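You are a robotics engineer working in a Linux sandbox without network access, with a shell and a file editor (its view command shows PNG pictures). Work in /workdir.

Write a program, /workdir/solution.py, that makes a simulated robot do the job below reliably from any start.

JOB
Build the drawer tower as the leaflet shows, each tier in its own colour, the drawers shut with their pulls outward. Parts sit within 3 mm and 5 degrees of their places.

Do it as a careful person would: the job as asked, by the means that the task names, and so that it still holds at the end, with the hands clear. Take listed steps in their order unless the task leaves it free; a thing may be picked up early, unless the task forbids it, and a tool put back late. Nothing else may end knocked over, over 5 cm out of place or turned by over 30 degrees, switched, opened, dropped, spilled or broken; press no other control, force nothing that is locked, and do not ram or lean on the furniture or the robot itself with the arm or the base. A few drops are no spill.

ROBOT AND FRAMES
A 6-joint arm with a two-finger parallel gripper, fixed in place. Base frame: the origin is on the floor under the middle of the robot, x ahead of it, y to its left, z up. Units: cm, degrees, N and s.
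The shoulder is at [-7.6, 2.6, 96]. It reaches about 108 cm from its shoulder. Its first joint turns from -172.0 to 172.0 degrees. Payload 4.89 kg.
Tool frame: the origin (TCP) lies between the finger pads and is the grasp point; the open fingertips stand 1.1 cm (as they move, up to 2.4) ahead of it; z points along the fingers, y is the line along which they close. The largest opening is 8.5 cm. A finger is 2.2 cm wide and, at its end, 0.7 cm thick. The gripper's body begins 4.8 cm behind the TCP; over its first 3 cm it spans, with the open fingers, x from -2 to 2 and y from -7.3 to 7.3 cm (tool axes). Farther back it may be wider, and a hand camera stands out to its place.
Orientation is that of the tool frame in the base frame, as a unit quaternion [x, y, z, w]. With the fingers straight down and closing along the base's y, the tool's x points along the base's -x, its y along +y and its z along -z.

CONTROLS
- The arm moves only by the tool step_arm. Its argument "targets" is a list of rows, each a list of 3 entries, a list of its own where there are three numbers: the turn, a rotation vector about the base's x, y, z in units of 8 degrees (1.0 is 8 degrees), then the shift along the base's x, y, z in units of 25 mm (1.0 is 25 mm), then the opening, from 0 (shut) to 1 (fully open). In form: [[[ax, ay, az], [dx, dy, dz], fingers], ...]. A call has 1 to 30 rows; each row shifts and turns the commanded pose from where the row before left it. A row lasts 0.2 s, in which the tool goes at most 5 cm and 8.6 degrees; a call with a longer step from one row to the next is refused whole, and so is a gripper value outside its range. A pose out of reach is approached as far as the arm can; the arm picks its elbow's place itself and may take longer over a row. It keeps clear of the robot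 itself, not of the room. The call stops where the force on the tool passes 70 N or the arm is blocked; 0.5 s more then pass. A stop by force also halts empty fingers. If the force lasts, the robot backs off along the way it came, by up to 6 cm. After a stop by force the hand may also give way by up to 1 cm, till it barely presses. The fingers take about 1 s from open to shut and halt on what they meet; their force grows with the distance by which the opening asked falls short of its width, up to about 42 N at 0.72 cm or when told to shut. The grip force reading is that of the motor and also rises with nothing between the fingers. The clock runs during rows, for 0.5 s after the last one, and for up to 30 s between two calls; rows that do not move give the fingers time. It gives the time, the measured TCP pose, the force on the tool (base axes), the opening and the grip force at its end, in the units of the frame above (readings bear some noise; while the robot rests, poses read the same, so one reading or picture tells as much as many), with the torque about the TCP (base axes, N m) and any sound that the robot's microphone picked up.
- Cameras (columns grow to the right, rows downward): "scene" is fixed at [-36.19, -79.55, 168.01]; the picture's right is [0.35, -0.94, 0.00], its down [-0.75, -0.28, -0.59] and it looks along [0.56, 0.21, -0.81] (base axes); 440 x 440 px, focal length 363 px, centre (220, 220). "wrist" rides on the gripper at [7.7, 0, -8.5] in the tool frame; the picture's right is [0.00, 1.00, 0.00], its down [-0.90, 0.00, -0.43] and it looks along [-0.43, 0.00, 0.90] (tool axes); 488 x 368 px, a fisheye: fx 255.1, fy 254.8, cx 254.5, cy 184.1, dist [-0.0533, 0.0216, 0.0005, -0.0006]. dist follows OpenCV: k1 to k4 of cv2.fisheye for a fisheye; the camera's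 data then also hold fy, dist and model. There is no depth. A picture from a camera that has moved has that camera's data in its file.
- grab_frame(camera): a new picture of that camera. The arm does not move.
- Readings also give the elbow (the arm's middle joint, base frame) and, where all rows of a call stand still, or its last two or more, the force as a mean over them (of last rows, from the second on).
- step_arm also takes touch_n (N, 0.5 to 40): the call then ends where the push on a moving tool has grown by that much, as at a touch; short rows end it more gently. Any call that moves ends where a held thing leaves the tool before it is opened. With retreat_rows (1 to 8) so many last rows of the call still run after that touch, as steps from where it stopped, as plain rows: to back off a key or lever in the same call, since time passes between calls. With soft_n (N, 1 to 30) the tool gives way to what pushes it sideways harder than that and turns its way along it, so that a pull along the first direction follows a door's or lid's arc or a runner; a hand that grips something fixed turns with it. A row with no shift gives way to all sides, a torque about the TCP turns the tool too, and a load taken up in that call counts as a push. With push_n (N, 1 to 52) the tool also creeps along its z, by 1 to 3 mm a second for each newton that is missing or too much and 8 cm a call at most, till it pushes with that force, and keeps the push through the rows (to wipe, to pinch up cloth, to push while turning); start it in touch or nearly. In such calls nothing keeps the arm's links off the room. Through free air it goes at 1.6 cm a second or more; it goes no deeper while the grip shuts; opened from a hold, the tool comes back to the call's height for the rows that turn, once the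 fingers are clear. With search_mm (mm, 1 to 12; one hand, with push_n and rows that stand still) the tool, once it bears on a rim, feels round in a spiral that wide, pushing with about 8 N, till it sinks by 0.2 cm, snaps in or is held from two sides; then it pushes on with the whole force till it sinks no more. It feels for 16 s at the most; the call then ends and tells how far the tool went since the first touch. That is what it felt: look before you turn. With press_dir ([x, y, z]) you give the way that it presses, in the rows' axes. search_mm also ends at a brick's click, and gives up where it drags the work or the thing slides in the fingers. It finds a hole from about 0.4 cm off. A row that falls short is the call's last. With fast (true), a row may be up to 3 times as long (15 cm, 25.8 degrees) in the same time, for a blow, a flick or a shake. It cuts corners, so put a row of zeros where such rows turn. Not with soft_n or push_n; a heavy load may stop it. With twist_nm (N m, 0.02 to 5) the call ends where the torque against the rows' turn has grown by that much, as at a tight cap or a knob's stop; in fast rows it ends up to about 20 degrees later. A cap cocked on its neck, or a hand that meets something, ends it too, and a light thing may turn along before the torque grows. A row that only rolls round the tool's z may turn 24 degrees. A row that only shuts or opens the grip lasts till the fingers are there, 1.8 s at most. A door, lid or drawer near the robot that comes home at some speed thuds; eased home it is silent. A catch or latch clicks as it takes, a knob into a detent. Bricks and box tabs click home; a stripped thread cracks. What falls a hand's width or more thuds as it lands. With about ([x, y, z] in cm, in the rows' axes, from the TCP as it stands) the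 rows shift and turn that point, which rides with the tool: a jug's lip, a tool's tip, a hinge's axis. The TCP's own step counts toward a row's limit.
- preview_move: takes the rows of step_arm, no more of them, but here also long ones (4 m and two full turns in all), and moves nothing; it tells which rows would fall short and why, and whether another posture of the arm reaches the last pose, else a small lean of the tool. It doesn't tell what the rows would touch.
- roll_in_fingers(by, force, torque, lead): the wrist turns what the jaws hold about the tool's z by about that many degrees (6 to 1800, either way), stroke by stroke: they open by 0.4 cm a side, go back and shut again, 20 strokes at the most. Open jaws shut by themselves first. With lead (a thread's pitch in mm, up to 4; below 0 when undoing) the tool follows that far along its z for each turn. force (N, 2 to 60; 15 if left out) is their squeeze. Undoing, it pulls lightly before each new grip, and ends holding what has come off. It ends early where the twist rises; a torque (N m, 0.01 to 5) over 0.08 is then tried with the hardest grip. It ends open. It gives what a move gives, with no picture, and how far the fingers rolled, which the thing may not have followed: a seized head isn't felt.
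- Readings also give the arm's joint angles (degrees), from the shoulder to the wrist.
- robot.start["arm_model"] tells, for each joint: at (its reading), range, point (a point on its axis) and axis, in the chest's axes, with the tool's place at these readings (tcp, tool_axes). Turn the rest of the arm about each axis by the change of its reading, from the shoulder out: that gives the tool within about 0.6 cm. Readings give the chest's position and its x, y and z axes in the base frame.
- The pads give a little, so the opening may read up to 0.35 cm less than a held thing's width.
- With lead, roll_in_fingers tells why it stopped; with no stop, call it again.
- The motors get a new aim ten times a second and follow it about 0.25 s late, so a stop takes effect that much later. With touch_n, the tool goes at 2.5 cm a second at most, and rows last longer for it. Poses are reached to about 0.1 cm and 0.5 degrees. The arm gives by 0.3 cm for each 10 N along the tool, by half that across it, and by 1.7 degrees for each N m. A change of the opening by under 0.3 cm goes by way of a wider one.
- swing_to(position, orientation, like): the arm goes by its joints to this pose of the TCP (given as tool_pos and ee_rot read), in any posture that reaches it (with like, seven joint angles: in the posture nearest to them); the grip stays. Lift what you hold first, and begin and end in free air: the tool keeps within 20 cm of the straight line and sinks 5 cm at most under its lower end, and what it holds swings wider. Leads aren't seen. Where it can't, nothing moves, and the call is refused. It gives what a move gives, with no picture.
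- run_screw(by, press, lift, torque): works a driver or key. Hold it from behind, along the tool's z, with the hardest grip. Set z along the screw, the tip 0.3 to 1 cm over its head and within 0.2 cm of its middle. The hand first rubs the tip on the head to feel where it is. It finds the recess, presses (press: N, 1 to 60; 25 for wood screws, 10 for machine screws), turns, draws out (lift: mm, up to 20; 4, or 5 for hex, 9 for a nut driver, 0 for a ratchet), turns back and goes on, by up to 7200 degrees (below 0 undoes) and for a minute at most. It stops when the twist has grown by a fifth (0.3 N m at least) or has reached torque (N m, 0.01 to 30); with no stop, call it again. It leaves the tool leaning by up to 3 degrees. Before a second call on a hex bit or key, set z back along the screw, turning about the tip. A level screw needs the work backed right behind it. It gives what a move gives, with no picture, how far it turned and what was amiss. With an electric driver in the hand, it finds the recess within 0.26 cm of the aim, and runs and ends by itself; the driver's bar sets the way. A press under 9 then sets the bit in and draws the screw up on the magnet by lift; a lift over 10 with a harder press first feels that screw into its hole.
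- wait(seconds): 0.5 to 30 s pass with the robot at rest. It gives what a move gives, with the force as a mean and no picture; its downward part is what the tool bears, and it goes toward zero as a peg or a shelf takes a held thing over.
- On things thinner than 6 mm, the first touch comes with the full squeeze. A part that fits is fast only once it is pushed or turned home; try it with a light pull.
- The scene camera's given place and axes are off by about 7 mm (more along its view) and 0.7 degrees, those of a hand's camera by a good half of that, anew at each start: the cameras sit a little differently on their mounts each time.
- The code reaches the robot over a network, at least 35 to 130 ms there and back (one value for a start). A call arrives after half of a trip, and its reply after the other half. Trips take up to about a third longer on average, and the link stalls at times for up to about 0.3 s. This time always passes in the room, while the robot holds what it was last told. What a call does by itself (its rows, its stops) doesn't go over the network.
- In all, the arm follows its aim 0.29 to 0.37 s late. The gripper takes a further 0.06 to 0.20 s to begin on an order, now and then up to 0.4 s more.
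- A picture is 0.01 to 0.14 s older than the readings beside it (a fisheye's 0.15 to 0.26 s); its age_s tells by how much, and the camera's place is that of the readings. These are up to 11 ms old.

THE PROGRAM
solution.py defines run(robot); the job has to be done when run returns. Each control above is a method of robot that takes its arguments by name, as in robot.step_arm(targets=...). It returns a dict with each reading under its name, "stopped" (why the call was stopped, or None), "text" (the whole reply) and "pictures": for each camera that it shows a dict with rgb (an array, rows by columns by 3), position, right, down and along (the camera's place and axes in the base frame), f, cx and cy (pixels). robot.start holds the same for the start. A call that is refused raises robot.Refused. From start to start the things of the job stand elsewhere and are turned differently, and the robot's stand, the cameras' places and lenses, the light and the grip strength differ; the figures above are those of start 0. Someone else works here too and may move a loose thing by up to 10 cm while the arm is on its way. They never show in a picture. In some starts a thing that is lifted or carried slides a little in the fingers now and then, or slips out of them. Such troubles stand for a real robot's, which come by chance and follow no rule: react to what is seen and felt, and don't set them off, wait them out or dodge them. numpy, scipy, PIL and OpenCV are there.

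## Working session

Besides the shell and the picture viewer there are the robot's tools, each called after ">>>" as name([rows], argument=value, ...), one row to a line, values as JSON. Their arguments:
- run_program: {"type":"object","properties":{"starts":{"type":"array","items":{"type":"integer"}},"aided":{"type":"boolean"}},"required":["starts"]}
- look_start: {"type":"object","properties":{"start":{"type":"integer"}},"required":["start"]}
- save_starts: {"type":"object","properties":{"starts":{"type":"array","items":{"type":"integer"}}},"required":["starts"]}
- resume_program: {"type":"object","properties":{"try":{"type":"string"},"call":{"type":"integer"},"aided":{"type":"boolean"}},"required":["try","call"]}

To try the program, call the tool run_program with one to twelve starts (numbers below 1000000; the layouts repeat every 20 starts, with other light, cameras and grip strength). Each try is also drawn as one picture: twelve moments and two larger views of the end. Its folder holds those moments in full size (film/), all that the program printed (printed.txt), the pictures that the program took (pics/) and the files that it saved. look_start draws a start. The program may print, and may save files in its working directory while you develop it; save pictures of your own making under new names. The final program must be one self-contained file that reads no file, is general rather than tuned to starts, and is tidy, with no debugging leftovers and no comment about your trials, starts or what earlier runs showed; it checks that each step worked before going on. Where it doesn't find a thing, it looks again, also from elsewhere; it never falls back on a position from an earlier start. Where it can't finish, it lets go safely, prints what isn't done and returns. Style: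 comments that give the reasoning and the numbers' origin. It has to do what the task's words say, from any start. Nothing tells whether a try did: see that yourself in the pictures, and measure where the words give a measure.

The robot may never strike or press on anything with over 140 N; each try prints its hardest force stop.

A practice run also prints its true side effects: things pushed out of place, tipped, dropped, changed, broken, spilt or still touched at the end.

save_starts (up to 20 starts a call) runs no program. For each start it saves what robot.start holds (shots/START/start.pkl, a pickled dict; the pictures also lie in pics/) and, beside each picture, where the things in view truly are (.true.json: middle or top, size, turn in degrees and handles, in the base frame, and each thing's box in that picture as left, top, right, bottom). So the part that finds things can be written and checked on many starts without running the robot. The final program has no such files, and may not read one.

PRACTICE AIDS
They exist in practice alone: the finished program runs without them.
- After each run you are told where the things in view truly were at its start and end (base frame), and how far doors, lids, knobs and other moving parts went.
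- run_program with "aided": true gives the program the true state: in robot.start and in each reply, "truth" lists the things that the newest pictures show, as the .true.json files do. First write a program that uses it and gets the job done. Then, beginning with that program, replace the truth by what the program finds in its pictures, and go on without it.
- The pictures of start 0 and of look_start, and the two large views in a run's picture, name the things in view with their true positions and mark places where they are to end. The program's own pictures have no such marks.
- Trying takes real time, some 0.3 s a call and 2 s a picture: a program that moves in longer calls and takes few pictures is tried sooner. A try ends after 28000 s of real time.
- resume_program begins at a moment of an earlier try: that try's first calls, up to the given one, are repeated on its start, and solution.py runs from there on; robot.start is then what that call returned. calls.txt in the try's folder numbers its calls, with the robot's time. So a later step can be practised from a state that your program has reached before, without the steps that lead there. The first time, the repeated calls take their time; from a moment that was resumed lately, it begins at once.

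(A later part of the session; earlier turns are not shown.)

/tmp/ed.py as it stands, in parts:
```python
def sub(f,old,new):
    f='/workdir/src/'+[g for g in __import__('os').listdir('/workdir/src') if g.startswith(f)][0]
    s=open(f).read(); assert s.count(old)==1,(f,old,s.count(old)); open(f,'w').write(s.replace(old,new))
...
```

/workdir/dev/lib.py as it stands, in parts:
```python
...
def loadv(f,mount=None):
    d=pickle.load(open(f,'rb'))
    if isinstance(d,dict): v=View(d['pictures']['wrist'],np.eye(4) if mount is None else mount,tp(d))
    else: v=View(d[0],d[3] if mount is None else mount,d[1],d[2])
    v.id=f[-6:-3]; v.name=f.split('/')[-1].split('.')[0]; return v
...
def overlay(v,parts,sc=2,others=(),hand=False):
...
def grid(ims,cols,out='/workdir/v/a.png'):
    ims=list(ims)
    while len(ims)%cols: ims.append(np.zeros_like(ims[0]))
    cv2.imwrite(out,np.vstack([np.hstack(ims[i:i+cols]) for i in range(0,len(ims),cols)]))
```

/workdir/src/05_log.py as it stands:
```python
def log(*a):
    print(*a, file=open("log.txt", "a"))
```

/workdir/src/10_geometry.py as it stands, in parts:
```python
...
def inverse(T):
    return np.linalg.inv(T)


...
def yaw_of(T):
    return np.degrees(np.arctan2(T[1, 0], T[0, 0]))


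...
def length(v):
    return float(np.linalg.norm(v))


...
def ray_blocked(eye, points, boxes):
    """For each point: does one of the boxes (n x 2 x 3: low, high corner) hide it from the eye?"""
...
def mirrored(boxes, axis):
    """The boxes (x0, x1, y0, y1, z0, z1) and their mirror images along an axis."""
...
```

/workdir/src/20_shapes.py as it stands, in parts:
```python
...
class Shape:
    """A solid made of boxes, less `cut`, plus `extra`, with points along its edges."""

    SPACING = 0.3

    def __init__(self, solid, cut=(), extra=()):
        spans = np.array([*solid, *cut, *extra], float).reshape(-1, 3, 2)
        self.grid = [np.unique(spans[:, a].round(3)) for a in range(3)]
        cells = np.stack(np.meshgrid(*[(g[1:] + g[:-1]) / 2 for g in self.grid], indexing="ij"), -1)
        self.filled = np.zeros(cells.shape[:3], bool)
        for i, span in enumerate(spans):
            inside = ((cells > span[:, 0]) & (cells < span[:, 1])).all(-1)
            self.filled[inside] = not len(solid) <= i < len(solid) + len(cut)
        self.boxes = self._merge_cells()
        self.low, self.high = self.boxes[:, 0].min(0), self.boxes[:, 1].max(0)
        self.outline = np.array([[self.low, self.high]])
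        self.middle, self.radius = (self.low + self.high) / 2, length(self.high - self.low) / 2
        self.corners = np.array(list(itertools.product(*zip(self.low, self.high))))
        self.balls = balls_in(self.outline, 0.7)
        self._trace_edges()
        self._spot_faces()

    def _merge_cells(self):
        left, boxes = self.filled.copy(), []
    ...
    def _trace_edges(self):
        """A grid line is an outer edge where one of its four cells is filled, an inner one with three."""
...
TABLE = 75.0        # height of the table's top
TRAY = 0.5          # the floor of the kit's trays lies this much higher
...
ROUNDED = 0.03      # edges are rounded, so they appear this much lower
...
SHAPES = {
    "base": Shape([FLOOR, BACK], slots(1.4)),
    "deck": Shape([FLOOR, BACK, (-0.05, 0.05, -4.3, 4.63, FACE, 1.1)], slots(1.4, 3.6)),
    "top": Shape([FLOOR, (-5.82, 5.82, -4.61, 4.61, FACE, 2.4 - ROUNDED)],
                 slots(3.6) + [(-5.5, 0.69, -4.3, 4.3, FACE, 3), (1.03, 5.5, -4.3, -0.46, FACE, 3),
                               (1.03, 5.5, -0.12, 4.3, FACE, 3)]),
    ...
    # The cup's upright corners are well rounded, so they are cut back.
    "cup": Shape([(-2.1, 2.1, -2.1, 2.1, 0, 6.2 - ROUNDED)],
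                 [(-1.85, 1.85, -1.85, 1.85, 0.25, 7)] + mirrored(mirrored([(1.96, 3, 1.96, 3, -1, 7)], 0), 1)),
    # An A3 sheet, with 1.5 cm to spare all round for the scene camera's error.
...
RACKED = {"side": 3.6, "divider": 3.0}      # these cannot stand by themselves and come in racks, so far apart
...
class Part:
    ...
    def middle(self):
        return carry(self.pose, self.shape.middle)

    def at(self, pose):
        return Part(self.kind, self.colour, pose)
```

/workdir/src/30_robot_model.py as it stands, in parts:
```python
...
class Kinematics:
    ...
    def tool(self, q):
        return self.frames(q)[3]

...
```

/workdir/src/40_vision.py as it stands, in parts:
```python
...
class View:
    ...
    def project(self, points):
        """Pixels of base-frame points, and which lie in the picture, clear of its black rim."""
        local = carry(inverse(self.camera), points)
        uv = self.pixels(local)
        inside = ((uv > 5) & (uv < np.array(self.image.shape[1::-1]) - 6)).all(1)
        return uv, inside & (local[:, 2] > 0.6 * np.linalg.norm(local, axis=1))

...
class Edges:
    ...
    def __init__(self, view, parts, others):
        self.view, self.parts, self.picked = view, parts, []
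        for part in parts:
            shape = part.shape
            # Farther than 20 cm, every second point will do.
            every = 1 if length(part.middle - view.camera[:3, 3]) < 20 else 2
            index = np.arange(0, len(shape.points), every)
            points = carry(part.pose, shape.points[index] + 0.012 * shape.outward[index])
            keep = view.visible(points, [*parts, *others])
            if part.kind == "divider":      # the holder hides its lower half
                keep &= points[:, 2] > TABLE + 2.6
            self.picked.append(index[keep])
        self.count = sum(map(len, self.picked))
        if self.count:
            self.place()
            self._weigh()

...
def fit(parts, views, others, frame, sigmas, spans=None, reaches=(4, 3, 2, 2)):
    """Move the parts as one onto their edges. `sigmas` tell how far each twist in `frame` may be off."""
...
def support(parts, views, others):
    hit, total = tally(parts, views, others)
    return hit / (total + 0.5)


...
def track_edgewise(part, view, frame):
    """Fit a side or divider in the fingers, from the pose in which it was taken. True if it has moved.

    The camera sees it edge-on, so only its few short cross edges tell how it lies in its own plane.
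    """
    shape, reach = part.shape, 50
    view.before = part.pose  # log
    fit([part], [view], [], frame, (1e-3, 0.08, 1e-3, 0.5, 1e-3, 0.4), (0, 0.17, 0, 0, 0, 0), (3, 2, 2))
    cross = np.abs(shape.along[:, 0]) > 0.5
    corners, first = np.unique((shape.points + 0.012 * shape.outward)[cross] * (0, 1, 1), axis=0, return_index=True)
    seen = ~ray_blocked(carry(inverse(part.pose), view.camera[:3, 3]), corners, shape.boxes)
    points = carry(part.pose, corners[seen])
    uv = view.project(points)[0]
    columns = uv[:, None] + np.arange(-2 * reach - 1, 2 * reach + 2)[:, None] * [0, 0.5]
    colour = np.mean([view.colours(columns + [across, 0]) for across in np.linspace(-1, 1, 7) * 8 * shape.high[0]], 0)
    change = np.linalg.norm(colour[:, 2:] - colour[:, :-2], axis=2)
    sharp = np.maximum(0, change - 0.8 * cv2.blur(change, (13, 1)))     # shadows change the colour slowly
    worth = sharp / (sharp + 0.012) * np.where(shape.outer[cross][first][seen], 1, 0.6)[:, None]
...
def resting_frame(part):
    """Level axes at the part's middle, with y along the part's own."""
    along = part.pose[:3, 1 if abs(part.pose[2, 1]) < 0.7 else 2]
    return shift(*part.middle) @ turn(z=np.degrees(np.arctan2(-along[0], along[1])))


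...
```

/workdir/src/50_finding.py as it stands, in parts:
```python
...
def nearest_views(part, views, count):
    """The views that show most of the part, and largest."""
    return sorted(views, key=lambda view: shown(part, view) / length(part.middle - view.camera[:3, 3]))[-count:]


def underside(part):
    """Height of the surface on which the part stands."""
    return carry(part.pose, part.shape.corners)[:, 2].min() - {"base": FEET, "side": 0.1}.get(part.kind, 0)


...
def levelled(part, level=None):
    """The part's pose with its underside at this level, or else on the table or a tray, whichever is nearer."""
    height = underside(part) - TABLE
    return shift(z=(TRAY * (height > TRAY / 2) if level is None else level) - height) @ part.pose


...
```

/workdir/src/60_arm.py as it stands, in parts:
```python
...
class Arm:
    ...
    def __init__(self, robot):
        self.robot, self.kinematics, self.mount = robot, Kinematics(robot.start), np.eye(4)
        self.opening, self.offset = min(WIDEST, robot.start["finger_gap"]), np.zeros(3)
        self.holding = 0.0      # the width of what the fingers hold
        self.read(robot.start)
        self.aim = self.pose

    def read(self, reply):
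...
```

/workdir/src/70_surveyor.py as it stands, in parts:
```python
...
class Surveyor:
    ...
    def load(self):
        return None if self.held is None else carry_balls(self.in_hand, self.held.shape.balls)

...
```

View /workdir/v/a.png

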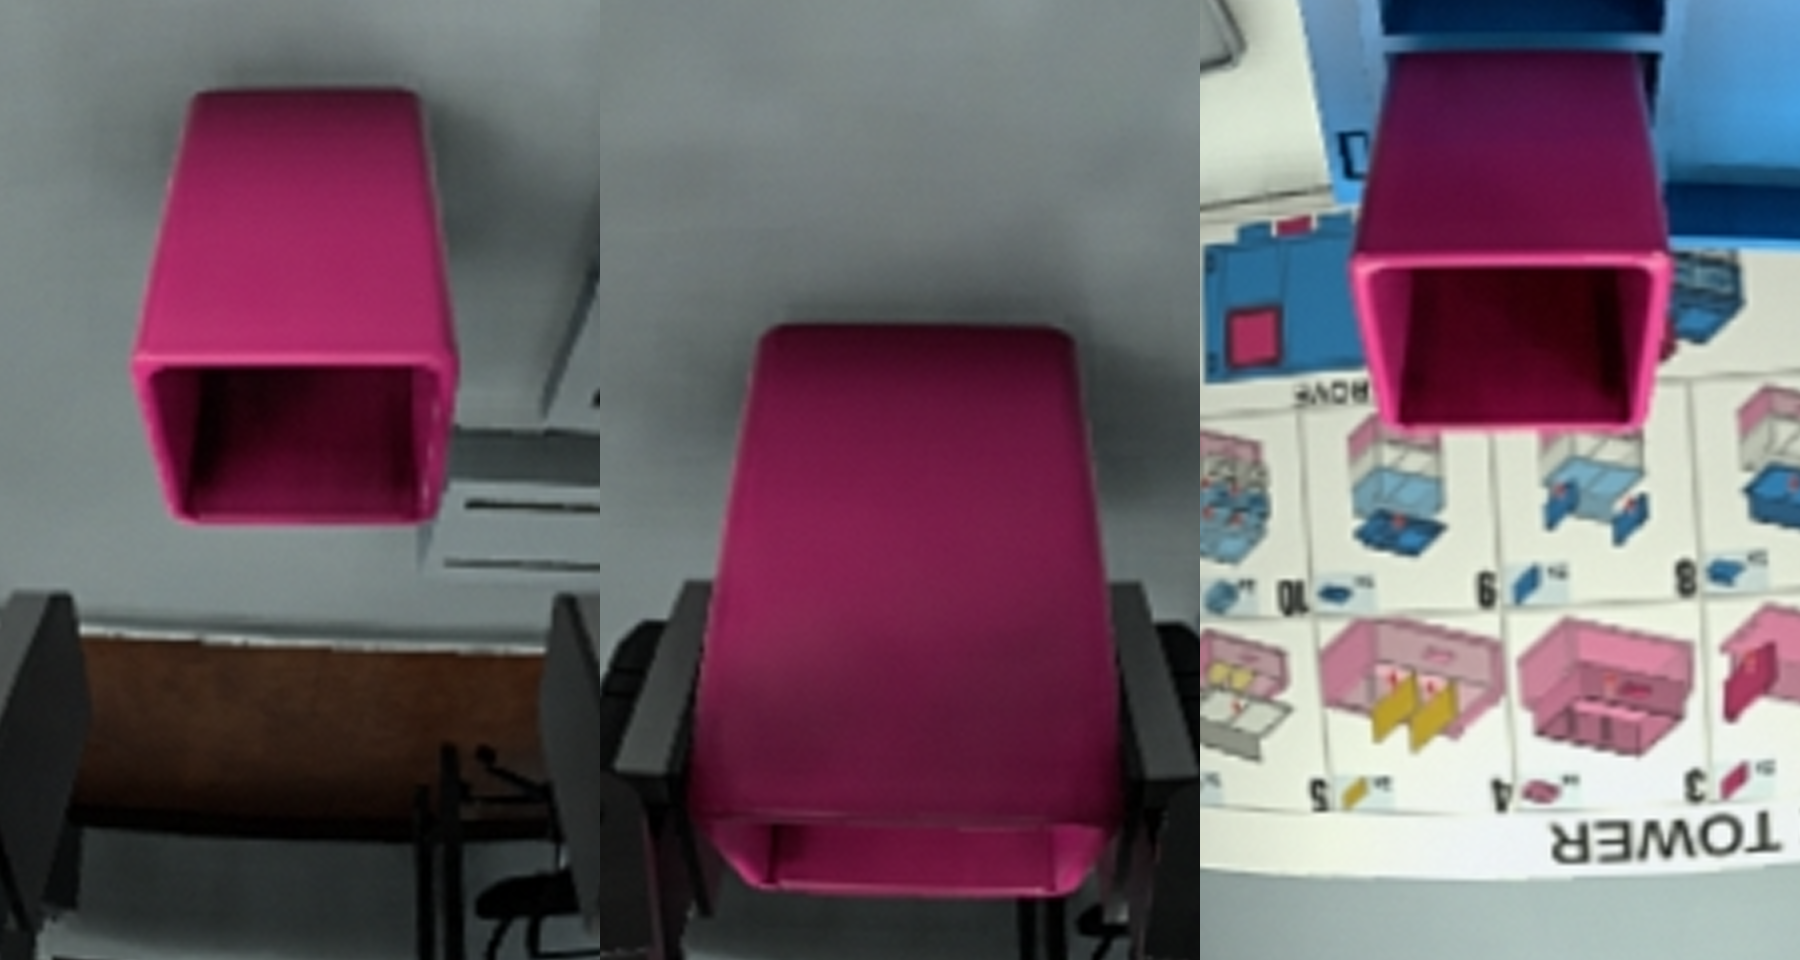

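```bash
cd /workdir; cat > /tmp/a.py <<'E'
exec(open('/workdir/dev/lib.py').read())
for d in sorted(glob.glob('/workdir/runs/042_start*')):
    out=[]
    for f in sorted(glob.glob(d+'/v*.pk')):
        ps=[p for p in pickle.load(open(f,'rb'))[4] if p[0]=='cup']
        if ps:
            s=str(np.round(np.r_[ps[0][2][:3,3],yaw_of(ps[0][2])],1))
            if not out or out[-1][1]!=s: out.append((f[-6:-3],s))
    print(d[-4:],out[:5])
E
python /tmp/a.py; cat src/50_finding.py | sed -n 60,242p; cat runs/042_start1013/printed.txt
```

```text
1003 [('014', '[ 16.8 -73.7  75.5  38.7]'), ('100', '[ 16.6 -73.7  75.5  38.6]'), ('101', '[ 16.7 -73.6  78.6  38.3]'), ('102', '[ 49.9 -62.3  95.3 -23.3]'), ('103', '[ 49.9 -61.9  92.2 -22.9]')]
1004 [('014', '[ 42.9 -59.1  75.5  77. ]'), ('107', '[ 42.9 -58.9  75.5  78.6]'), ('108', '[ 43.  -59.1  78.5  78.8]'), ('109', '[  57.4  -35.2   95.2 -121.3]'), ('110', '[  57.2  -35.3   92.2 -121.3]')]
1006 [('014', '[  2.1 -81.4  75.   46.8]'), ('118', '[  2.1 -81.3  75.   45.4]'), ('119', '[  2.1 -81.3  78.   45.7]'), ('120', '[  39.2  -61.4   95.2 -149. ]'), ('121', '[  39.4  -61.5   92.2 -148.8]')]
1007 [('014', '[ 25.8 -48.5  75.   66. ]'), ('108', '[ 25.9 -48.4  75.   68.2]'), ('109', '[ 25.8 -48.5  78.1  68.2]'), ('110', '[ 45.8 -55.8  95.3  38.7]'), ('111', '[ 45.7 -55.8  92.2  38.8]')]
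1008 [('014', '[ 28.3 -39.8  75.   64.7]'), ('106', '[ 28.3 -40.   75.   65.8]'), ('107', '[ 28.3 -39.9  78.1  65.7]'), ('108', '[ 41.3 -60.6  95.2  32.7]'), ('109', '[ 41.1 -60.6  92.2  32.9]')]
1009 [('014', '[ -8.  -83.5  75.   41.7]'), ('109', '[ -7.7 -83.3  75.   39.4]'), ('110', '[ -7.9 -83.1  78.   39.3]'), ('111', '[  42.   -60.1   95.2 -147.1]'), ('112', '[  41.9  -60.1   92.2 -146.9]')]
1012 [('014', '[  3.7 -76.   75.   63.2]'), ('102', '[  3.8 -75.8  75.   61.6]'), ('103', '[  3.9 -75.8  78.1  61.4]'), ('104', '[ 44.8 -52.9  95.2  40.1]'), ('105', '[ 44.8 -52.9  92.2  40.1]')]
1013 [('014', '[ 29.4 -71.9  75.5  46.4]'), ('017', '[ 29.5 -71.8  75.5  45.9]'), ('126', '[ 22.7 -74.2  75.   50. ]'), ('127', '[ 22.6 -73.6  75.   50.2]'), ('128', '[ 22.4 -73.5  78.   50.1]')]
1017 [('014', '[  5.3 -84.3  75.   36.4]'), ('104', '[  5.3 -84.1  75.   37. ]'), ('105', '[  5.5 -84.2  78.1  37. ]'), ('106', '[ 43.2 -64.2  95.3 -57.8]'), ('107', '[ 43.2 -64.3  92.2 -57.7]')]
1019 [('014', '[ 22.5 -54.3  75.   75.4]'), ('109', '[ 22.5 -54.   75.   76. ]'), ('110', '[ 22.5 -54.   78.   75.8]'), ('111', '[ 39.1 -61.6  95.4  31.1]'), ('112', '[ 39.1 -61.6  92.2  31.3]')]
1022 [('014', '[ 15.2 -87.   75.   91.4]'), ('106', '[ 15.3 -86.7  75.   94.6]'), ('107', '[ 15.2 -86.8  78.2  94.5]'), ('108', '[ 53.9 -66.7  95.3 -50.9]'), ('109', '[ 53.8 -66.7  92.2 -50.9]')]
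1034 [('014', '[ 24.9 -66.6  75.5  46.4]'), ('107', '[ 22.1 -67.3  75.5  45.3]'), ('108', '[ 22.1 -67.3  75.5  46. ]'), ('109', '[ 22.  -67.2  78.5  46.1]'), ('110', '[  43.1  -53.8   95.2 -142.4]')]
            score = np.zeros(size, np.float32)
            offsets = np.round(xy @ turn(z=yaw)[:2, :2].T / self.cell).astype(int) + margin
            for (i, j), (_, _, z, feature, weight) in zip(offsets, template):
                if not isinstance(feature, str):
                    feature = round((feature + yaw) * self.DIRECTIONS / 180) % self.DIRECTIONS
                key = round(z), feature, weight
                if key not in padded:
                    padded[key] = np.pad(np.float32(weight) * self.layer(round(z))[feature], margin)
                score += padded[key][i:i + size[0], j:j + size[1]]
            cells = np.argwhere((score == cv2.dilate(score, np.ones((7, 7)))) & (score > 0.6 * score.max()))
            peaks += [(score[i, j], *self.xy[i, j], yaw) for i, j in cells]
        best = []
        for score, x, y, yaw in sorted(peaks, reverse=True):
            if all(np.hypot(x - b[1], y - b[2]) > 1.6 or abs(wrap(yaw - b[3])) > 25 for b in best):
                best.append((score, x, y, yaw))
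                if len(best) == count:
                    break
        return [(score, shift(x, y) @ turn(z=yaw)) for score, x, y, yaw in best]


# The leaflet is an A3 sheet that leans back by 30 degrees. These are its coloured pictures and
# some blank spots, in cm to the right of and up from the middle of its lower edge.
LEAFLET_MARKS = {
    "blue": [(10, 4.5), (14.5, 3), (9, 7), (-4, 6), (-16, 4.7), (-8, 14), (8, 13.5), (16, 13.5), (0, 13.3)],
    "pink": [(14.2, 6.2), (-4, 2.3), (-2.8, 7.7), (-13, 8.5), (-16, 1.8), (-16, 11), (-8, 11), (0, 11), (8, 11),
             (16, 11), (-16, 21), (-8, 20.3), (0, 20.5), (8, 20), (16.5, 19.8)],
    "white": [(3, 5), (-9.5, 5), (18.5, 4), (12, 28.5), (-12, 2), (4, 12), (-4, 13), (12, 12), (-4, 19), (4, 19)]}


def find_leaflet(views, hub):
    """The leaflet, or None unless at least half of its marks are seen."""
    template = [(a, b * 0.5, TABLE + b * 0.866, colour, 1 / 34)
                for colour, marks in LEAFLET_MARKS.items() for a, b in marks]
    for share, pose in Chart(views, hub, 130, 0.8).places(template, range(-180, 180, 3), 30):
        # The kit has the same colours. But the leaflet stands behind it and faces the robot, to be read.
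        away = pose[:2, 3] - hub[:2]
        if share > 0.5 and length(away) > 70 and away @ pose[:2, 1] > 0.75 * length(away):
            return Part("leaflet", "white", shift(z=TABLE) @ pose @ turn(x=-30))
    return None


def resting(kind, attitude):
    """The pose of a part in this attitude, with its middle over the origin, between table and tray."""
    shape = SHAPES[kind]
    middle, lowest = carry(attitude, shape.middle), carry(attitude, shape.corners)[:, 2].min()
    return shift(-middle[0], -middle[1], TABLE + TRAY / 2 - lowest) @ attitude


def template_of(part):
    """The level edges and the coloured spots that the part shows from above."""
    shape, rows = part.shape, []
    eye = carry(inverse(part.pose), part.middle + [0, 0, 200])
    points, along = carry(part.pose, shape.points), shape.along @ part.pose[:3, :3].T
    keep = (shape.outer & (np.abs(along[:, 2]) < 0.1) & (shape.outward @ part.pose[2, :3] > 0)
            & ~ray_blocked(eye, shape.points + 0.02 * shape.outward, shape.boxes))
    for point, way in zip(points[keep], along[keep]):
        if all(length(point - row[:3]) > 0.9 for row in rows):
            rows.append((*point, np.degrees(np.arctan2(way[1], way[0]))))
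    spots = carry(part.pose, shape.spots[~ray_blocked(eye, shape.spots, shape.boxes)])
    colour = part.colour
    if colour == "white":       # in shade it is as grey as the trays, so only faces in full light count
        spots, colour = spots[box_distance(carry(inverse(part.pose), spots - [0, 0, 0.04]), shape.boxes) < 0], "bright"
    spots = spots[spots[:, 2] > TABLE + 0.45]
    spots = spots[::len(spots) // 24 + 1]
    # The few edges across a long part tell more than the many along it.
    counts = collections.Counter(round(row[3]) % 180 for row in rows)
    weights = np.array([counts[round(row[3]) % 180] ** -0.6 for row in rows])
    return ([(*row, 0.6 * weight / weights.sum()) for row, weight in zip(rows, weights)]
            + [(*spot, colour, 0.4 / len(spots)) for spot in spots])


def clash(a, b, slack):
    """Would the two parts reach into each other's outlines by more than `slack`, or be one and the same?"""
    return length(a.middle - b.middle) < 1.5 or any(
        (box_distance(carry(inverse(q.pose) @ p.pose, p.shape.balls[:, :3]), q.shape.outline) - p.shape.balls[:, 3]).min() < -slack
        for p, q in ((a, b), (b, a)))


def shown(part, view, others=()):
    """The share of the part that the view should show."""
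    return view.visible(carry(part.pose, part.shape.balls[::3, :3]), others).mean()


def nearest_views(part, views, count):
    """The views that show most of the part, and largest."""
    return sorted(views, key=lambda view: shown(part, view) / length(part.middle - view.camera[:3, 3]))[-count:]


def underside(part):
    """Height of the surface on which the part stands."""
    return carry(part.pose, part.shape.corners)[:, 2].min() - {"base": FEET, "side": 0.1}.get(part.kind, 0)


def in_rack(part):
    return part.kind in RACKED and tilt_of(part.pose) < 3 and abs(underside(part) - TABLE - TRAY) < 0.2


def levelled(part, level=None):
    """The part's pose with its underside at this level, or else on the table or a tray, whichever is nearer."""
    height = underside(part) - TABLE
    return shift(z=(TRAY * (height > TRAY / 2) if level is None else level) - height) @ part.pose


BORNE_OUT = 0.62    # parts in their true places score 0.75 to 0.98


def judge(part, views, others):
    """How well the pictures bear out the part in its place, from 0 to 1."""
    return support([part], views, others) * min(1, colour_share(part, views, others) / 0.7)


def face_about(part, views, others):
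    """Only a pull or a low wall tells front from back, so weigh both ways, over all views so far."""
    if part.kind not in ALIKE:
        twin = part.at(part.pose @ turn(z=180))
        # An edge that is seen speaks for a pose about as much as a missing one against it.
        part.facing += np.subtract(tally([part], views, others), tally([twin], views, others)) @ [1, -0.45]
        if part.facing < 0:
            part.pose, part.facing = twin.pose, -part.facing


def likely_places(kind, colour, chart, attitudes=(np.eye(4),)):
    """Poses at which the chart looks like such a part, best first."""
    guesses, turns = [], 360 // len(ALIKE.get(kind, [0]))
    for attitude in attitudes:
        model = Part(kind, colour, resting(kind, attitude))
        yaws = range(0, 360 if tilt_of(attitude) else turns, 5)
        guesses += [(score, pose @ model.pose) for score, pose in chart.places(template_of(model), yaws, 40)]
    return [pose for _, pose in sorted(guesses, key=lambda guess: -guess[0])]


def settled(guess, views, others):
    """The guess fitted to the views, on the table or on a tray, whichever they bear out better."""
    racked = guess.kind in RACKED and tilt_of(guess.pose) < 20      # the racks stand on a tray
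    tries = [guess.at(levelled(guess, level)) for level in ((TRAY,) if racked else (0, TRAY))]
    for part in tries:      # the chart may take a thin part's lower edge for its upper one
        fit([part], views, others, resting_frame(part), (1, 1, 0.02, 1e-3, 1e-3, 6),
            (1.3 if racked else 0.7, 0.7, 0, 0, 0, 4), (3, 2, 2))
    return max(tries, key=lambda part: support([part], views, others))


def confirm(kind, colour, count, poses, views, others):
    """Fit the first few guesses that lie clear of the `others`; returns up to `count` true parts."""
    guesses = (Part(kind, colour, pose) for pose in poses)
    guesses = (part for part in guesses if not any(clash(part, other, 0.6) for other in others))
    scored, found = [], []
    for guess in itertools.islice(guesses, 3 + 3 * count):
        near = nearest_views(guess, views, 4)
        part = settled(guess, near, others)
        if judge(part, near, others) > 0.4:     # from nearer by, a second fit may get it right
            part = max(part, settled(part, near, others), key=lambda part: support([part], near, others))
            face_about(part, nearest_views(part, views, 6), others)
            scored.append((judge(part, near, others), part))
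    for score, part in sorted(scored, key=lambda pair: -pair[0]):
        if score > BORNE_OUT and len(found) < count and not any(clash(part, other, 0.3) for other in found + others):
            found.append(part)
    return found


def bare_spots(views, around, reach, things, vacated):
    """A measure for points: how far inside the bare table they lie, or inside a `vacated` part's place."""
    chart = Chart(views, around, reach, 0.5, things)
    layer, size = chart.layer(TABLE), chart.xy.shape[:2]

    def distance(part):
        cells = np.dstack([chart.xy, np.full(size, part.middle[2])]).reshape(-1, 3)
        return box_distance(carry(inverse(part.pose), cells), part.shape.outline).reshape(size)

    shaded = np.min([distance(part) for part in things], 0) < 4       # shadows have edges too
    plain = np.max([layer[i] for i in range(chart.DIRECTIONS)], 0) < 0.5
    bare = np.where(shaded, layer["bright"] > 0.7, (layer["bright"] > 0.85) & plain)
    for part in vacated:
        on_table = underside(part) < TABLE + TRAY / 2       # on a tray, its rim may be hidden right behind the part
        bare |= distance(part) < (np.where(layer["seen"] > 0, 1.5, 3) if on_table else 0.5)
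    bare = np.pad(cv2.morphologyEx(bare.astype(np.uint8), cv2.MORPH_CLOSE, np.ones((2, 2)))[1:-1, 1:-1], 1)
    inside = cv2.distanceTransform(bare, cv2.DIST_L2, 5) * chart.cell

    def depth(points):
        index = np.round((points[..., :2] - chart.xy[0, 0]) / chart.cell).astype(int).clip(0, np.array(size) - 1)
        return inside[index[..., 0], index[..., 1]]
    return depth


Trouble: the pink cup does not stand as it was last seen.
The tower is built and its drawers are shut.
```

```bash
cd /workdir; nproc; cat > dev/cupfit.py <<'E'
exec(open('/workdir/dev/lib.py').read())
import re
from multiprocessing import Pool
data=[]
for d in sorted(glob.glob('/workdir/runs/042_start*')):
    if d[-4:] in ('1013','1034'): continue
    L=open(d+'/log.txt').read()
    r=int(re.findall(r'refit (\d+) pink cup',L)[-1]); c=int(re.findall(r'check (\d+) pink cup',L)[-1])
    def P(i): return [Part(*p) for p in pickle.load(open(d+'/v%03d.pk'%i,'rb'))[4]]
    ps=P(r+1); cup=[p for p in ps if p.kind=='cup'][0]
    mount=pickle.load(open(d+'/v%03d.pk'%r,'rb'))[3]
    hov=loadv(d+'/v%03d.pk'%r); sv=[loadv(d+'/v%03d.pk'%i,mount) for i in range(1,14)]
    data.append((d[-4:],cup.pose,[hov]+nearest_views(cup,sv,3),[p for p in P(14) if p.kind!='cup'],loadv(d+'/v%03d.pk'%c),P(c)))
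def mk(w,h,wall,cut,foot):
    return Shape([(-w,w,-w,w,foot,h)],[(wall-w,w-wall,wall-w,w-wall,0.25,7)]+mirrored(mirrored([(w-cut,3,w-cut,3,-1,7)],0),1))
def ev(a):
    SHAPES['cup']=mk(*a); s=[];s2=[];zs=[]
    for n,pose,views,oth,cv,cp in data:
        p=Part('cup','pink',pose); fit([p],views[:1],[],resting_frame(p),(.5,.5,1e-3,1e-3,1e-3,3),(.3,.3,0,0,0,2))
        s.append(support([p],views[:1],[])); q=p.at(p.pose); fit([q],views[1:],oth,resting_frame(q),(.5,.5,1e-3,1e-3,1e-3,3),(.3,.3,0,0,0,2)); s2.append(support([q],views[1:],oth))
        zs.append(np.r_[(inverse(views[0].tool)@q.pose)[:2,3]-(inverse(views[0].tool)@p.pose)[:2,3]])
    return a,np.mean(s),np.mean(s2),np.mean(zs,0),np.std(zs,0)
if __name__=='__main__':
    b=[2.1,6.17,.25,.14,0]
    if sys.argv[1:]: b=[float(x) for x in sys.argv[1:]]
    c=[tuple(b)]
    for i,ds in enumerate(([-.1,-.05,.05],[-.15,-.07,.07,.15,.25],[-.05,.05],[-.07,.07],[.07,.15])):
        for dd in ds: x=list(b); x[i]=round(x[i]+dd,3); c.append(tuple(x))
    for r in Pool(4).map(ev,c): print(r[0],round(r[1],3),round(r[2],3),r[3],r[4])
E
time python dev/cupfit.py
```

```text
2
(2.1, 6.17, 0.25, 0.14, 0) 0.774 0.831 [0.02 0.07] [0.08 0.12]
(2.0, 6.17, 0.25, 0.14, 0) 0.709 0.864 [0.08 0.1 ] [0.08 0.11]
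(2.05, 6.17, 0.25, 0.14, 0) 0.621 0.889 [0.07 0.06] [0.08 0.1 ]
(2.15, 6.17, 0.25, 0.14, 0) 0.733 0.773 [0.05 0.11] [0.14 0.15]
(2.1, 6.02, 0.25, 0.14, 0) 0.712 0.87 [0.09 0.12] [0.09 0.13]
(2.1, 6.1, 0.25, 0.14, 0) 0.744 0.865 [0.05 0.1 ] [0.09 0.12]
(2.1, 6.24, 0.25, 0.14, 0) 0.79 0.82 [0.04 0.07] [0.12 0.12]
(2.1, 6.32, 0.25, 0.14, 0) 0.792 0.793 [-0.04  0.08] [0.09 0.12]
(2.1, 6.42, 0.25, 0.14, 0) 0.778 0.755 [-0.07  0.08] [0.1 0.1]
(2.1, 6.17, 0.2, 0.14, 0) 0.751 0.861 [0.06 0.1 ] [0.12 0.11]
(2.1, 6.17, 0.3, 0.14, 0) 0.673 0.82 [0.02 0.08] [0.07 0.13]
(2.1, 6.17, 0.25, 0.07, 0) 0.762 0.824 [0.01 0.09] [0.08 0.12]
(2.1, 6.17, 0.25, 0.21, 0) 0.777 0.838 [0.02 0.05] [0.08 0.12]
(2.1, 6.17, 0.25, 0.14, 0.07) 0.779 0.856 [0.01 0.05] [0.07 0.1 ]
(2.1, 6.17, 0.25, 0.14, 0.15) 0.778 0.88 [0.01 0.03] [0.05 0.08]
real	0m6.859s
user	0m8.476s
sys	0m1.208s
```

```bash
cd /workdir; cat > /tmp/a.py <<'E'
import sys; sys.argv=sys.argv[:1]
exec(open('/workdir/dev/cupfit.py').read().split("if __name__")[0])
SHAPES['cup']=mk(2.1,6.24,.25,.18,.15)
ims=[]
for n,pose,views,oth,cv,cp in data[:8]:
    p=Part('cup','pink',pose); fit([p],views[:1],[],resting_frame(p),(.5,.5,1e-3,1e-3,1e-3,3),(.3,.3,0,0,0,2))
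    u=views[0].project(p.middle[None])[0][0].astype(int); im=overlay(views[0],[p],4)
    ims.append(im[(u[1]-75)*4:(u[1]+75)*4,(u[0]-60)*4:(u[0]+60)*4])
grid(ims,4)
E
python /tmp/a.py
```

```text
(no output)
```

View /workdir/v/a.png

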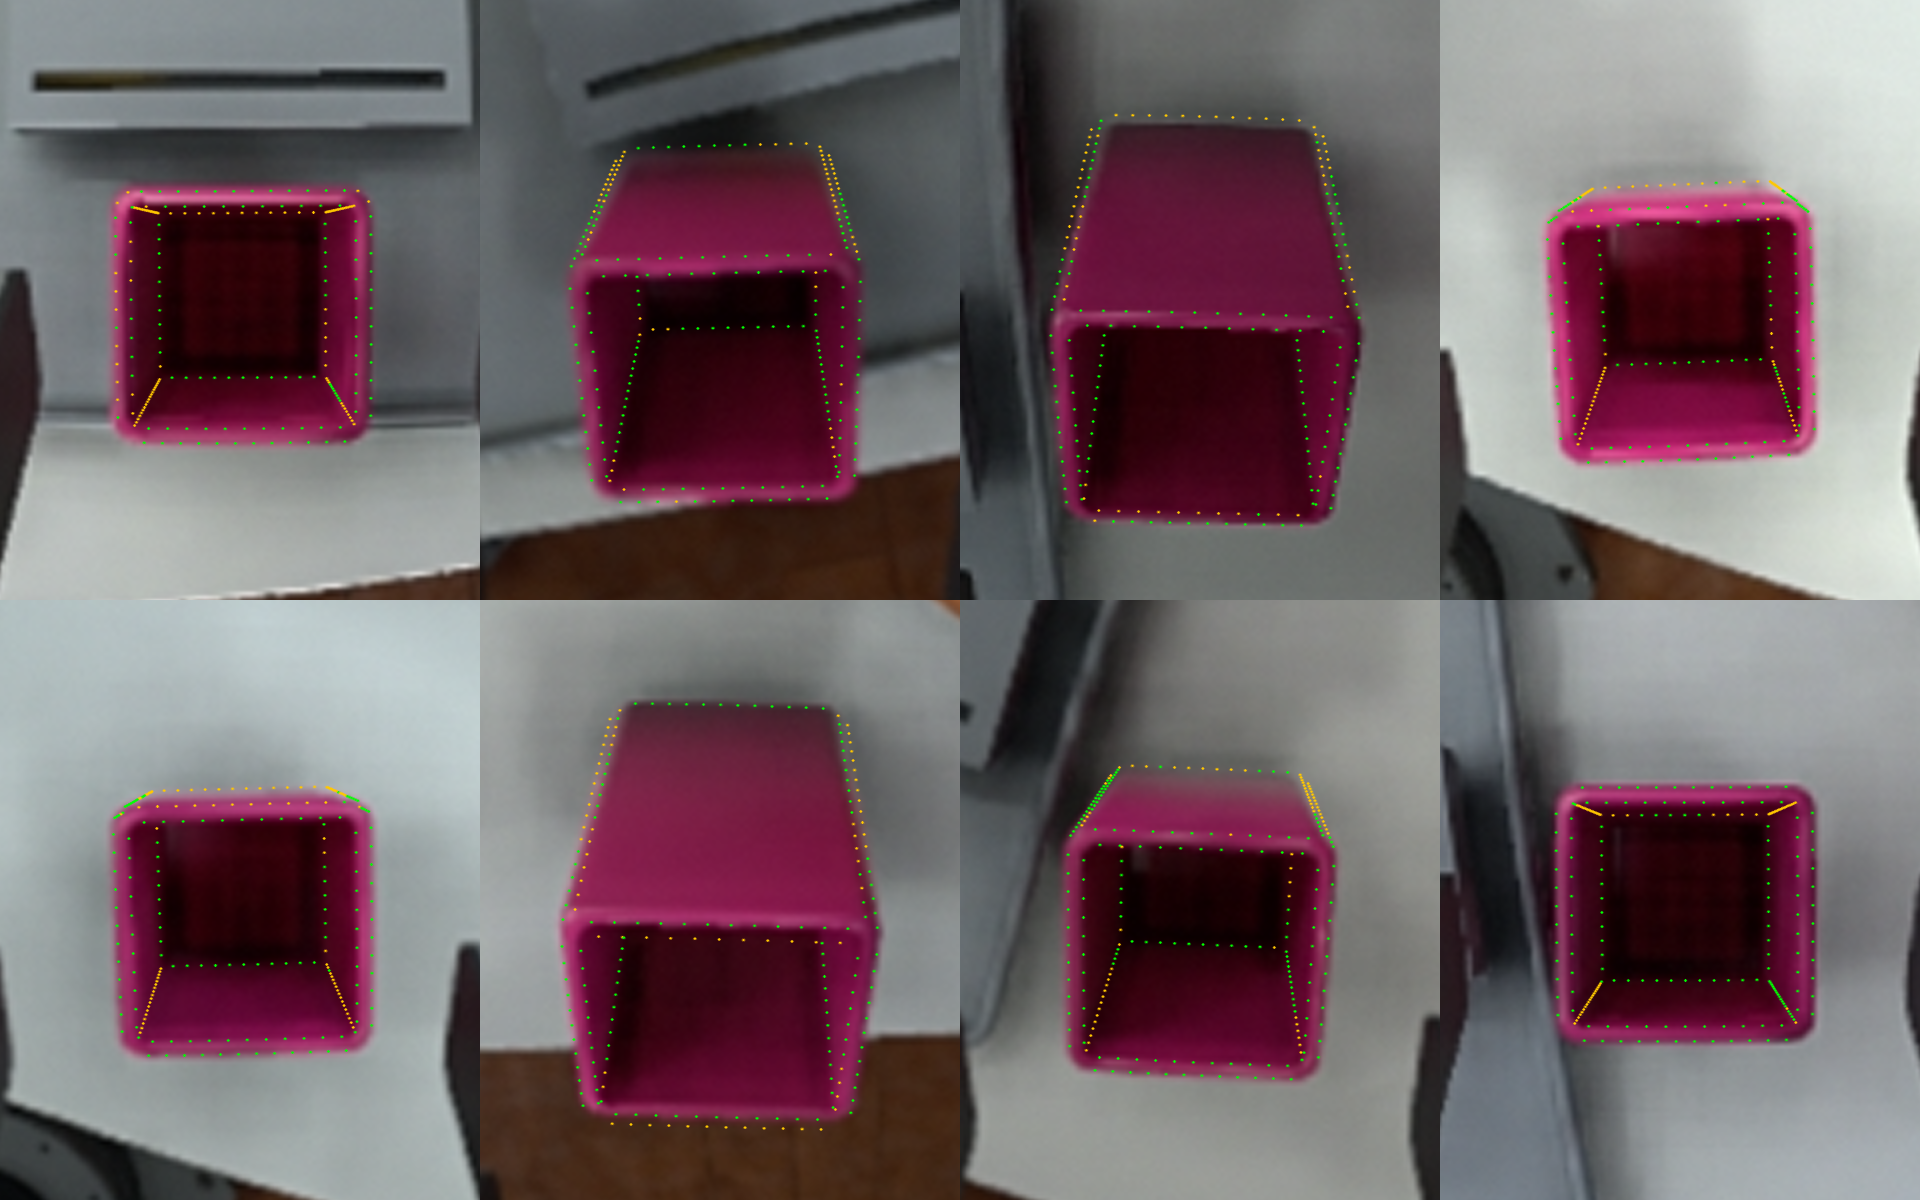

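```bash
cd /workdir; cat > dev/cupfit2.py <<'E'
import sys; A=sys.argv[1:]; sys.argv=sys.argv[:1]
exec(open('/workdir/dev/cupfit.py').read().split("if __name__")[0])
_mk=mk
def mk(w,h,wall,cut,foot,taper):
    s=_mk(w,h,wall,cut,foot); d=s.points.copy(); d[:,:2]*=(1-taper/w*(1-d[:,2:]/h))
    s.outward=s.outward+(s.points-d)/0.012; s.points=d
    return s
if __name__=='__main__':
    b=[float(x) for x in A] or [2.12,6.2,.25,.16,0.03,.12]
    c=[tuple(b)]
    for i,ds in enumerate(([-.04,.04],[-.1,.1],[-.03,.03],[-.05,.05],[-.03,.07],[-.06,.06,.12])):
        for dd in ds: x=list(b); x[i]=round(x[i]+dd,3); c.append(tuple(x))
    for r in Pool(2).map(ev,c): print(r[0],round(r[1],3),round(r[2],3),r[3],r[4])
E
python dev/cupfit2.py;  python dev/cupfit2.py 2.12 6.2 .23 .16 0.03 .2
```

```text
(2.12, 6.2, 0.25, 0.16, 0.03, 0.12) 0.855 0.893 [0.   0.02] [0.03 0.05]
(2.08, 6.2, 0.25, 0.16, 0.03, 0.12) 0.759 0.891 [-0.01 -0.  ] [0.04 0.04]
(2.16, 6.2, 0.25, 0.16, 0.03, 0.12) 0.789 0.859 [0.02 0.04] [0.06 0.06]
(2.12, 6.1, 0.25, 0.16, 0.03, 0.12) 0.879 0.895 [0.03 0.03] [0.03 0.06]
(2.12, 6.3, 0.25, 0.16, 0.03, 0.12) 0.817 0.87 [-0.03  0.02] [0.04 0.04]
(2.12, 6.2, 0.22, 0.16, 0.03, 0.12) 0.859 0.901 [0.01 0.03] [0.03 0.05]
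(2.12, 6.2, 0.28, 0.16, 0.03, 0.12) 0.832 0.888 [-0.    0.01] [0.03 0.05]
(2.12, 6.2, 0.25, 0.11, 0.03, 0.12) 0.848 0.901 [-0.    0.02] [0.03 0.05]
(2.12, 6.2, 0.25, 0.21, 0.03, 0.12) 0.851 0.887 [0.   0.01] [0.02 0.05]
(2.12, 6.2, 0.25, 0.16, 0.0, 0.12) 0.849 0.891 [0.   0.03] [0.03 0.06]
(2.12, 6.2, 0.25, 0.16, 0.1, 0.12) 0.867 0.897 [-0.01 -0.  ] [0.02 0.03]
(2.12, 6.2, 0.25, 0.16, 0.03, 0.06) 0.831 0.871 [0.   0.04] [0.06 0.08]
(2.12, 6.2, 0.25, 0.16, 0.03, 0.18) 0.872 0.892 [-0.01 -0.02] [0.03 0.03]
(2.12, 6.2, 0.25, 0.16, 0.03, 0.24) 0.854 0.893 [-0.02 -0.05] [0.05 0.03]
(2.12, 6.2, 0.23, 0.16, 0.03, 0.2) 0.885 0.896 [-0.01 -0.02] [0.03 0.02]
(2.08, 6.2, 0.23, 0.16, 0.03, 0.2) 0.805 0.888 [-0.03 -0.05] [0.06 0.04]
(2.16, 6.2, 0.23, 0.16, 0.03, 0.2) 0.742 0.886 [0.02 0.  ] [0.04 0.03]
(2.12, 6.1, 0.23, 0.16, 0.03, 0.2) 0.871 0.898 [ 0.02 -0.01] [0.04 0.02]
(2.12, 6.3, 0.23, 0.16, 0.03, 0.2) 0.862 0.887 [-0.04 -0.03] [0.04 0.02]
(2.12, 6.2, 0.2, 0.16, 0.03, 0.2) 0.824 0.902 [-0.   -0.02] [0.03 0.02]
(2.12, 6.2, 0.26, 0.16, 0.03, 0.2) 0.861 0.892 [-0.02 -0.03] [0.03 0.03]
(2.12, 6.2, 0.23, 0.11, 0.03, 0.2) 0.886 0.908 [-0.01 -0.02] [0.03 0.02]
(2.12, 6.2, 0.23, 0.21, 0.03, 0.2) 0.875 0.889 [-0.01 -0.02] [0.04 0.02]
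(2.12, 6.2, 0.23, 0.16, 0.0, 0.2) 0.886 0.9 [-0.01 -0.01] [0.03 0.02]
(2.12, 6.2, 0.23, 0.16, 0.1, 0.2) 0.885 0.896 [-0.02 -0.04] [0.04 0.02]
(2.12, 6.2, 0.23, 0.16, 0.03, 0.14) 0.877 0.902 [0.   0.02] [0.02 0.04]
(2.12, 6.2, 0.23, 0.16, 0.03, 0.26) 0.853 0.895 [-0.02 -0.05] [0.06 0.03]
(2.12, 6.2, 0.23, 0.16, 0.03, 0.32) 0.8 0.864 [-0.03 -0.08] [0.08 0.06]
```

```bash
cd /workdir; cat dev/ed.py; cat > /tmp/e.py <<'E'
exec(open('/workdir/dev/ed.py').read())
sub('20','''    """A solid made of boxes, less `cut`, plus `extra`, with points along its edges."""''','''    """A solid made of boxes, less `cut`, plus `extra`, with points along its edges.

    With `taper`, its foot is narrower than its top by that share.
    """''')
sub('20','def __init__(self, solid, cut=(), extra=()):','def __init__(self, solid, cut=(), extra=(), taper=0.0):')
sub('20','''        self._trace_edges()
''','''        self._trace_edges()
        self.probes = self.points + 0.012 * self.outward    # just outside the boxes, to tell which points are hidden
        self.points[:, :2] *= 1 - taper * (1 - self.points[:, 2:] / self.high[2])
''')
sub('20','''    "cup": Shape([(-2.1, 2.1, -2.1, 2.1, 0, 6.2 - ROUNDED)],
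                 [(-1.85, 1.85, -1.85, 1.85, 0.25, 7)] + mirrored(mirrored([(1.96, 3, 1.96, 3, -1, 7)], 0), 1)),''',
'''    "cup": Shape([(-2.12, 2.12, -2.12, 2.12, 0, 6.2 - ROUNDED)],
                 [(-1.89, 1.89, -1.89, 1.89, 0.25, 7)] + mirrored(mirrored([(2, 3, 2, 3, -1, 7)], 0), 1), taper=0.08),''')
sub('40','shape.points[index] + 0.012 * shape.outward[index]','shape.probes[index]')
sub('40','np.unique((shape.points + 0.012 * shape.outward)[cross] * (0, 1, 1)','np.unique(shape.probes[cross] * (0, 1, 1)')
sub('50','~ray_blocked(eye, shape.points + 0.02 * shape.outward, shape.boxes)','~ray_blocked(eye, shape.probes, shape.boxes)')
E
python /tmp/e.py; cat > dev/lev.py <<'E'
exec(open('/workdir/dev/lib.py').read())
import re
from multiprocessing import Pool
def one(d):
    L=open(d+'/log.txt').read(); out=[]
    for m in re.finditer(r'refit (\d+) (\w+) ([a-z ]+) ([\d.]+) .*\n(.*gripped)',L):
        i=int(m[1]); kind=m[3]
        if kind in RACKED: continue
        ps=[Part(*p) for p in pickle.load(open(d+'/v%03d.pk'%i,'rb'))[4]]; v=loadv(d+'/v%03d.pk'%i)
        p=min([p for p in ps if p.kind==kind and p.colour==m[2]],key=lambda p:length(p.middle-v.tool[:3,3])); oth=[q for q in ps if q is not p]
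        lev=underside(p)-TABLE; r=[]
        for l in (lev,TRAY-lev):
            t=p.at(levelled(p,l)); fit([t],[v],oth,resting_frame(t),(.5,.5,.02,1e-3,1e-3,3),(.7,.7,0,0,0,3)); r.append(support([t],[v],oth))
        t=p.at(p.pose); fit([t],[v],oth,resting_frame(t),(.5,.5,.5,1e-3,1e-3,3),(.3,.3,0,0,0,3),(4,3,2,2,2))
        out.append((kind,m[2],d[-4:],i,round(lev,1),np.round(r,2),round(r[0]-r[1],2),round(underside(t)-underside(p),2)))
    return out
if __name__=='__main__':
    R=sum(Pool(2).map(one,sorted(glob.glob('/workdir/runs/042_start*'))),[])
    for k in sorted({r[:2] for r in R}):
        print(k,'own',np.array([r[5][0] for r in R if r[:2]==k]),'\n    diff',np.array([r[6] for r in R if r[:2]==k]),'\n    dz',np.array([r[7] for r in R if r[:2]==k]))
E
python dev/lev.py
```

```text
def sub(f,old,new):
    f='/workdir/src/'+[g for g in __import__('os').listdir('/workdir/src') if g.startswith(f)][0]
    s=open(f).read(); assert s.count(old)==1,(f,old,s.count(old)); open(f,'w').write(s.replace(old,new))
def span(f,a,b,new):
    f='/workdir/src/'+[g for g in __import__('os').listdir('/workdir/src') if g.startswith(f)][0]
    s=open(f).read(); i=s.index(a); j=s.index(b,i) if b else len(s); open(f,'w').write(s[:i]+new+s[j:])
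('base', 'pink') own [0.96 0.95 0.95 0.97 0.98 0.97 0.93 0.98 0.94 0.96 0.94 0.93 0.92] 
    diff [0.22 0.22 0.24 0.24 0.32 0.21 0.28 0.23 0.24 0.19 0.23 0.24 0.26] 
    dz [ 0.01 -0.09  0.02  0.03 -0.09 -0.02 -0.06 -0.04 -0.04  0.04 -0.07  0.02  0.04]
('cup', 'pink') own [0.89 0.87 0.91 0.86 0.84 0.94 0.92 0.6  0.94 0.86 0.85 0.94] 
    diff [ 0.25  0.29  0.3   0.32  0.23  0.46  0.25 -0.28  0.18  0.27  0.15  0.31] 
    dz [ 0.09 -0.03  0.06 -0.03 -0.02 -0.03  0.07  0.04  0.14 -0.16  0.07  0.01]
('deck', 'blue') own [0.97 0.97 0.96 0.95 0.96 0.93 0.97 0.97 0.95 0.95 0.97 0.95] 
    diff [0.25 0.24 0.23 0.22 0.31 0.2  0.21 0.21 0.26 0.27 0.31 0.23] 
    dz [ 0.01 -0.04 -0.01 -0.01  0.02 -0.06  0.03  0.04  0.01 -0.08 -0.03  0.  ]
('deck', 'white') own [0.97 0.96 0.97 0.97 0.95 0.96 0.97 0.97 0.97 0.96 0.96 0.97] 
    diff [0.27 0.25 0.2  0.24 0.29 0.24 0.21 0.19 0.21 0.22 0.27 0.25] 
    dz [ 0.   -0.04 -0.01  0.    0.04  0.   -0.01  0.01 -0.   -0.07 -0.02  0.02]
('small drawer', 'blue') own [0.9  0.88 0.89 0.79 0.94 0.9  0.9  0.89 0.93 0.92 0.89 0.86 0.91 0.9  0.85 0.93 0.91 0.95 0.88 0.88 0.87 0.82 0.91 0.93 0.85] 
    diff [0.11 0.22 0.22 0.18 0.26 0.32 0.16 0.19 0.28 0.26 0.19 0.15 0.22 0.32 0.22 0.29 0.2  0.26 0.19 0.26 0.28 0.24 0.31 0.26 0.23] 
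    dz [ 0.21  0.1   0.09  0.08  0.08  0.02  0.04  0.14  0.09  0.11  0.09  0.04  0.01  0.02  0.06  0.1   0.09  0.1   0.08  0.04 -0.    0.06  0.05  0.08  0.05]
('small drawer', 'white') own [0.82 0.82 0.76 0.85 0.86 0.9  0.86 0.88 0.8  0.84 0.83 0.79 0.9  0.81 0.86 0.96 0.85 0.86 0.84 0.89 0.95 0.91 0.84 0.88 0.88 0.86 0.77 0.84 0.79 0.87 0.9  0.86 0.9
 0.84] 
    diff [0.31 0.2  0.24 0.38 0.08 0.27 0.13 0.23 0.12 0.26 0.13 0.23 0.19 0.28 0.21 0.23 0.24 0.21 0.24 0.33 0.18 0.28 0.31 0.18 0.31 0.23 0.09 0.33 0.09 0.28 0.17 0.26 0.36
 0.22] 
    dz [ 0.03  0.05 -0.07 -0.09  0.03  0.04  0.06  0.07  0.1   0.03  0.05  0.05  0.09  0.02  0.03  0.02  0.03  0.09  0.12  0.01  0.09  0.    0.08  0.12  0.07 -0.01  0.03  0.02
  0.02  0.08  0.1   0.03  0.06  0.08]
('top', 'blue') own [0.95 0.94 0.95 0.95 0.94 0.94 0.92 0.94 0.95 0.92 0.94 0.94] 
    diff [0.41 0.34 0.43 0.35 0.33 0.46 0.33 0.36 0.36 0.4  0.36 0.37] 
    dz [-0.02 -0.05 -0.01  0.03  0.04 -0.01  0.04  0.02  0.05 -0.04  0.04  0.05]
('wide drawer', 'pink') own [0.86 0.88 0.88 0.89 0.87 0.9  0.89 0.91 0.93 0.87 0.87 0.87] 
    diff [0.17 0.19 0.18 0.21 0.17 0.22 0.23 0.24 0.26 0.16 0.25 0.22] 
    dz [ 0.07 -0.    0.07  0.09  0.05  0.02  0.08  0.06  0.13  0.03  0.07  0.11]
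```

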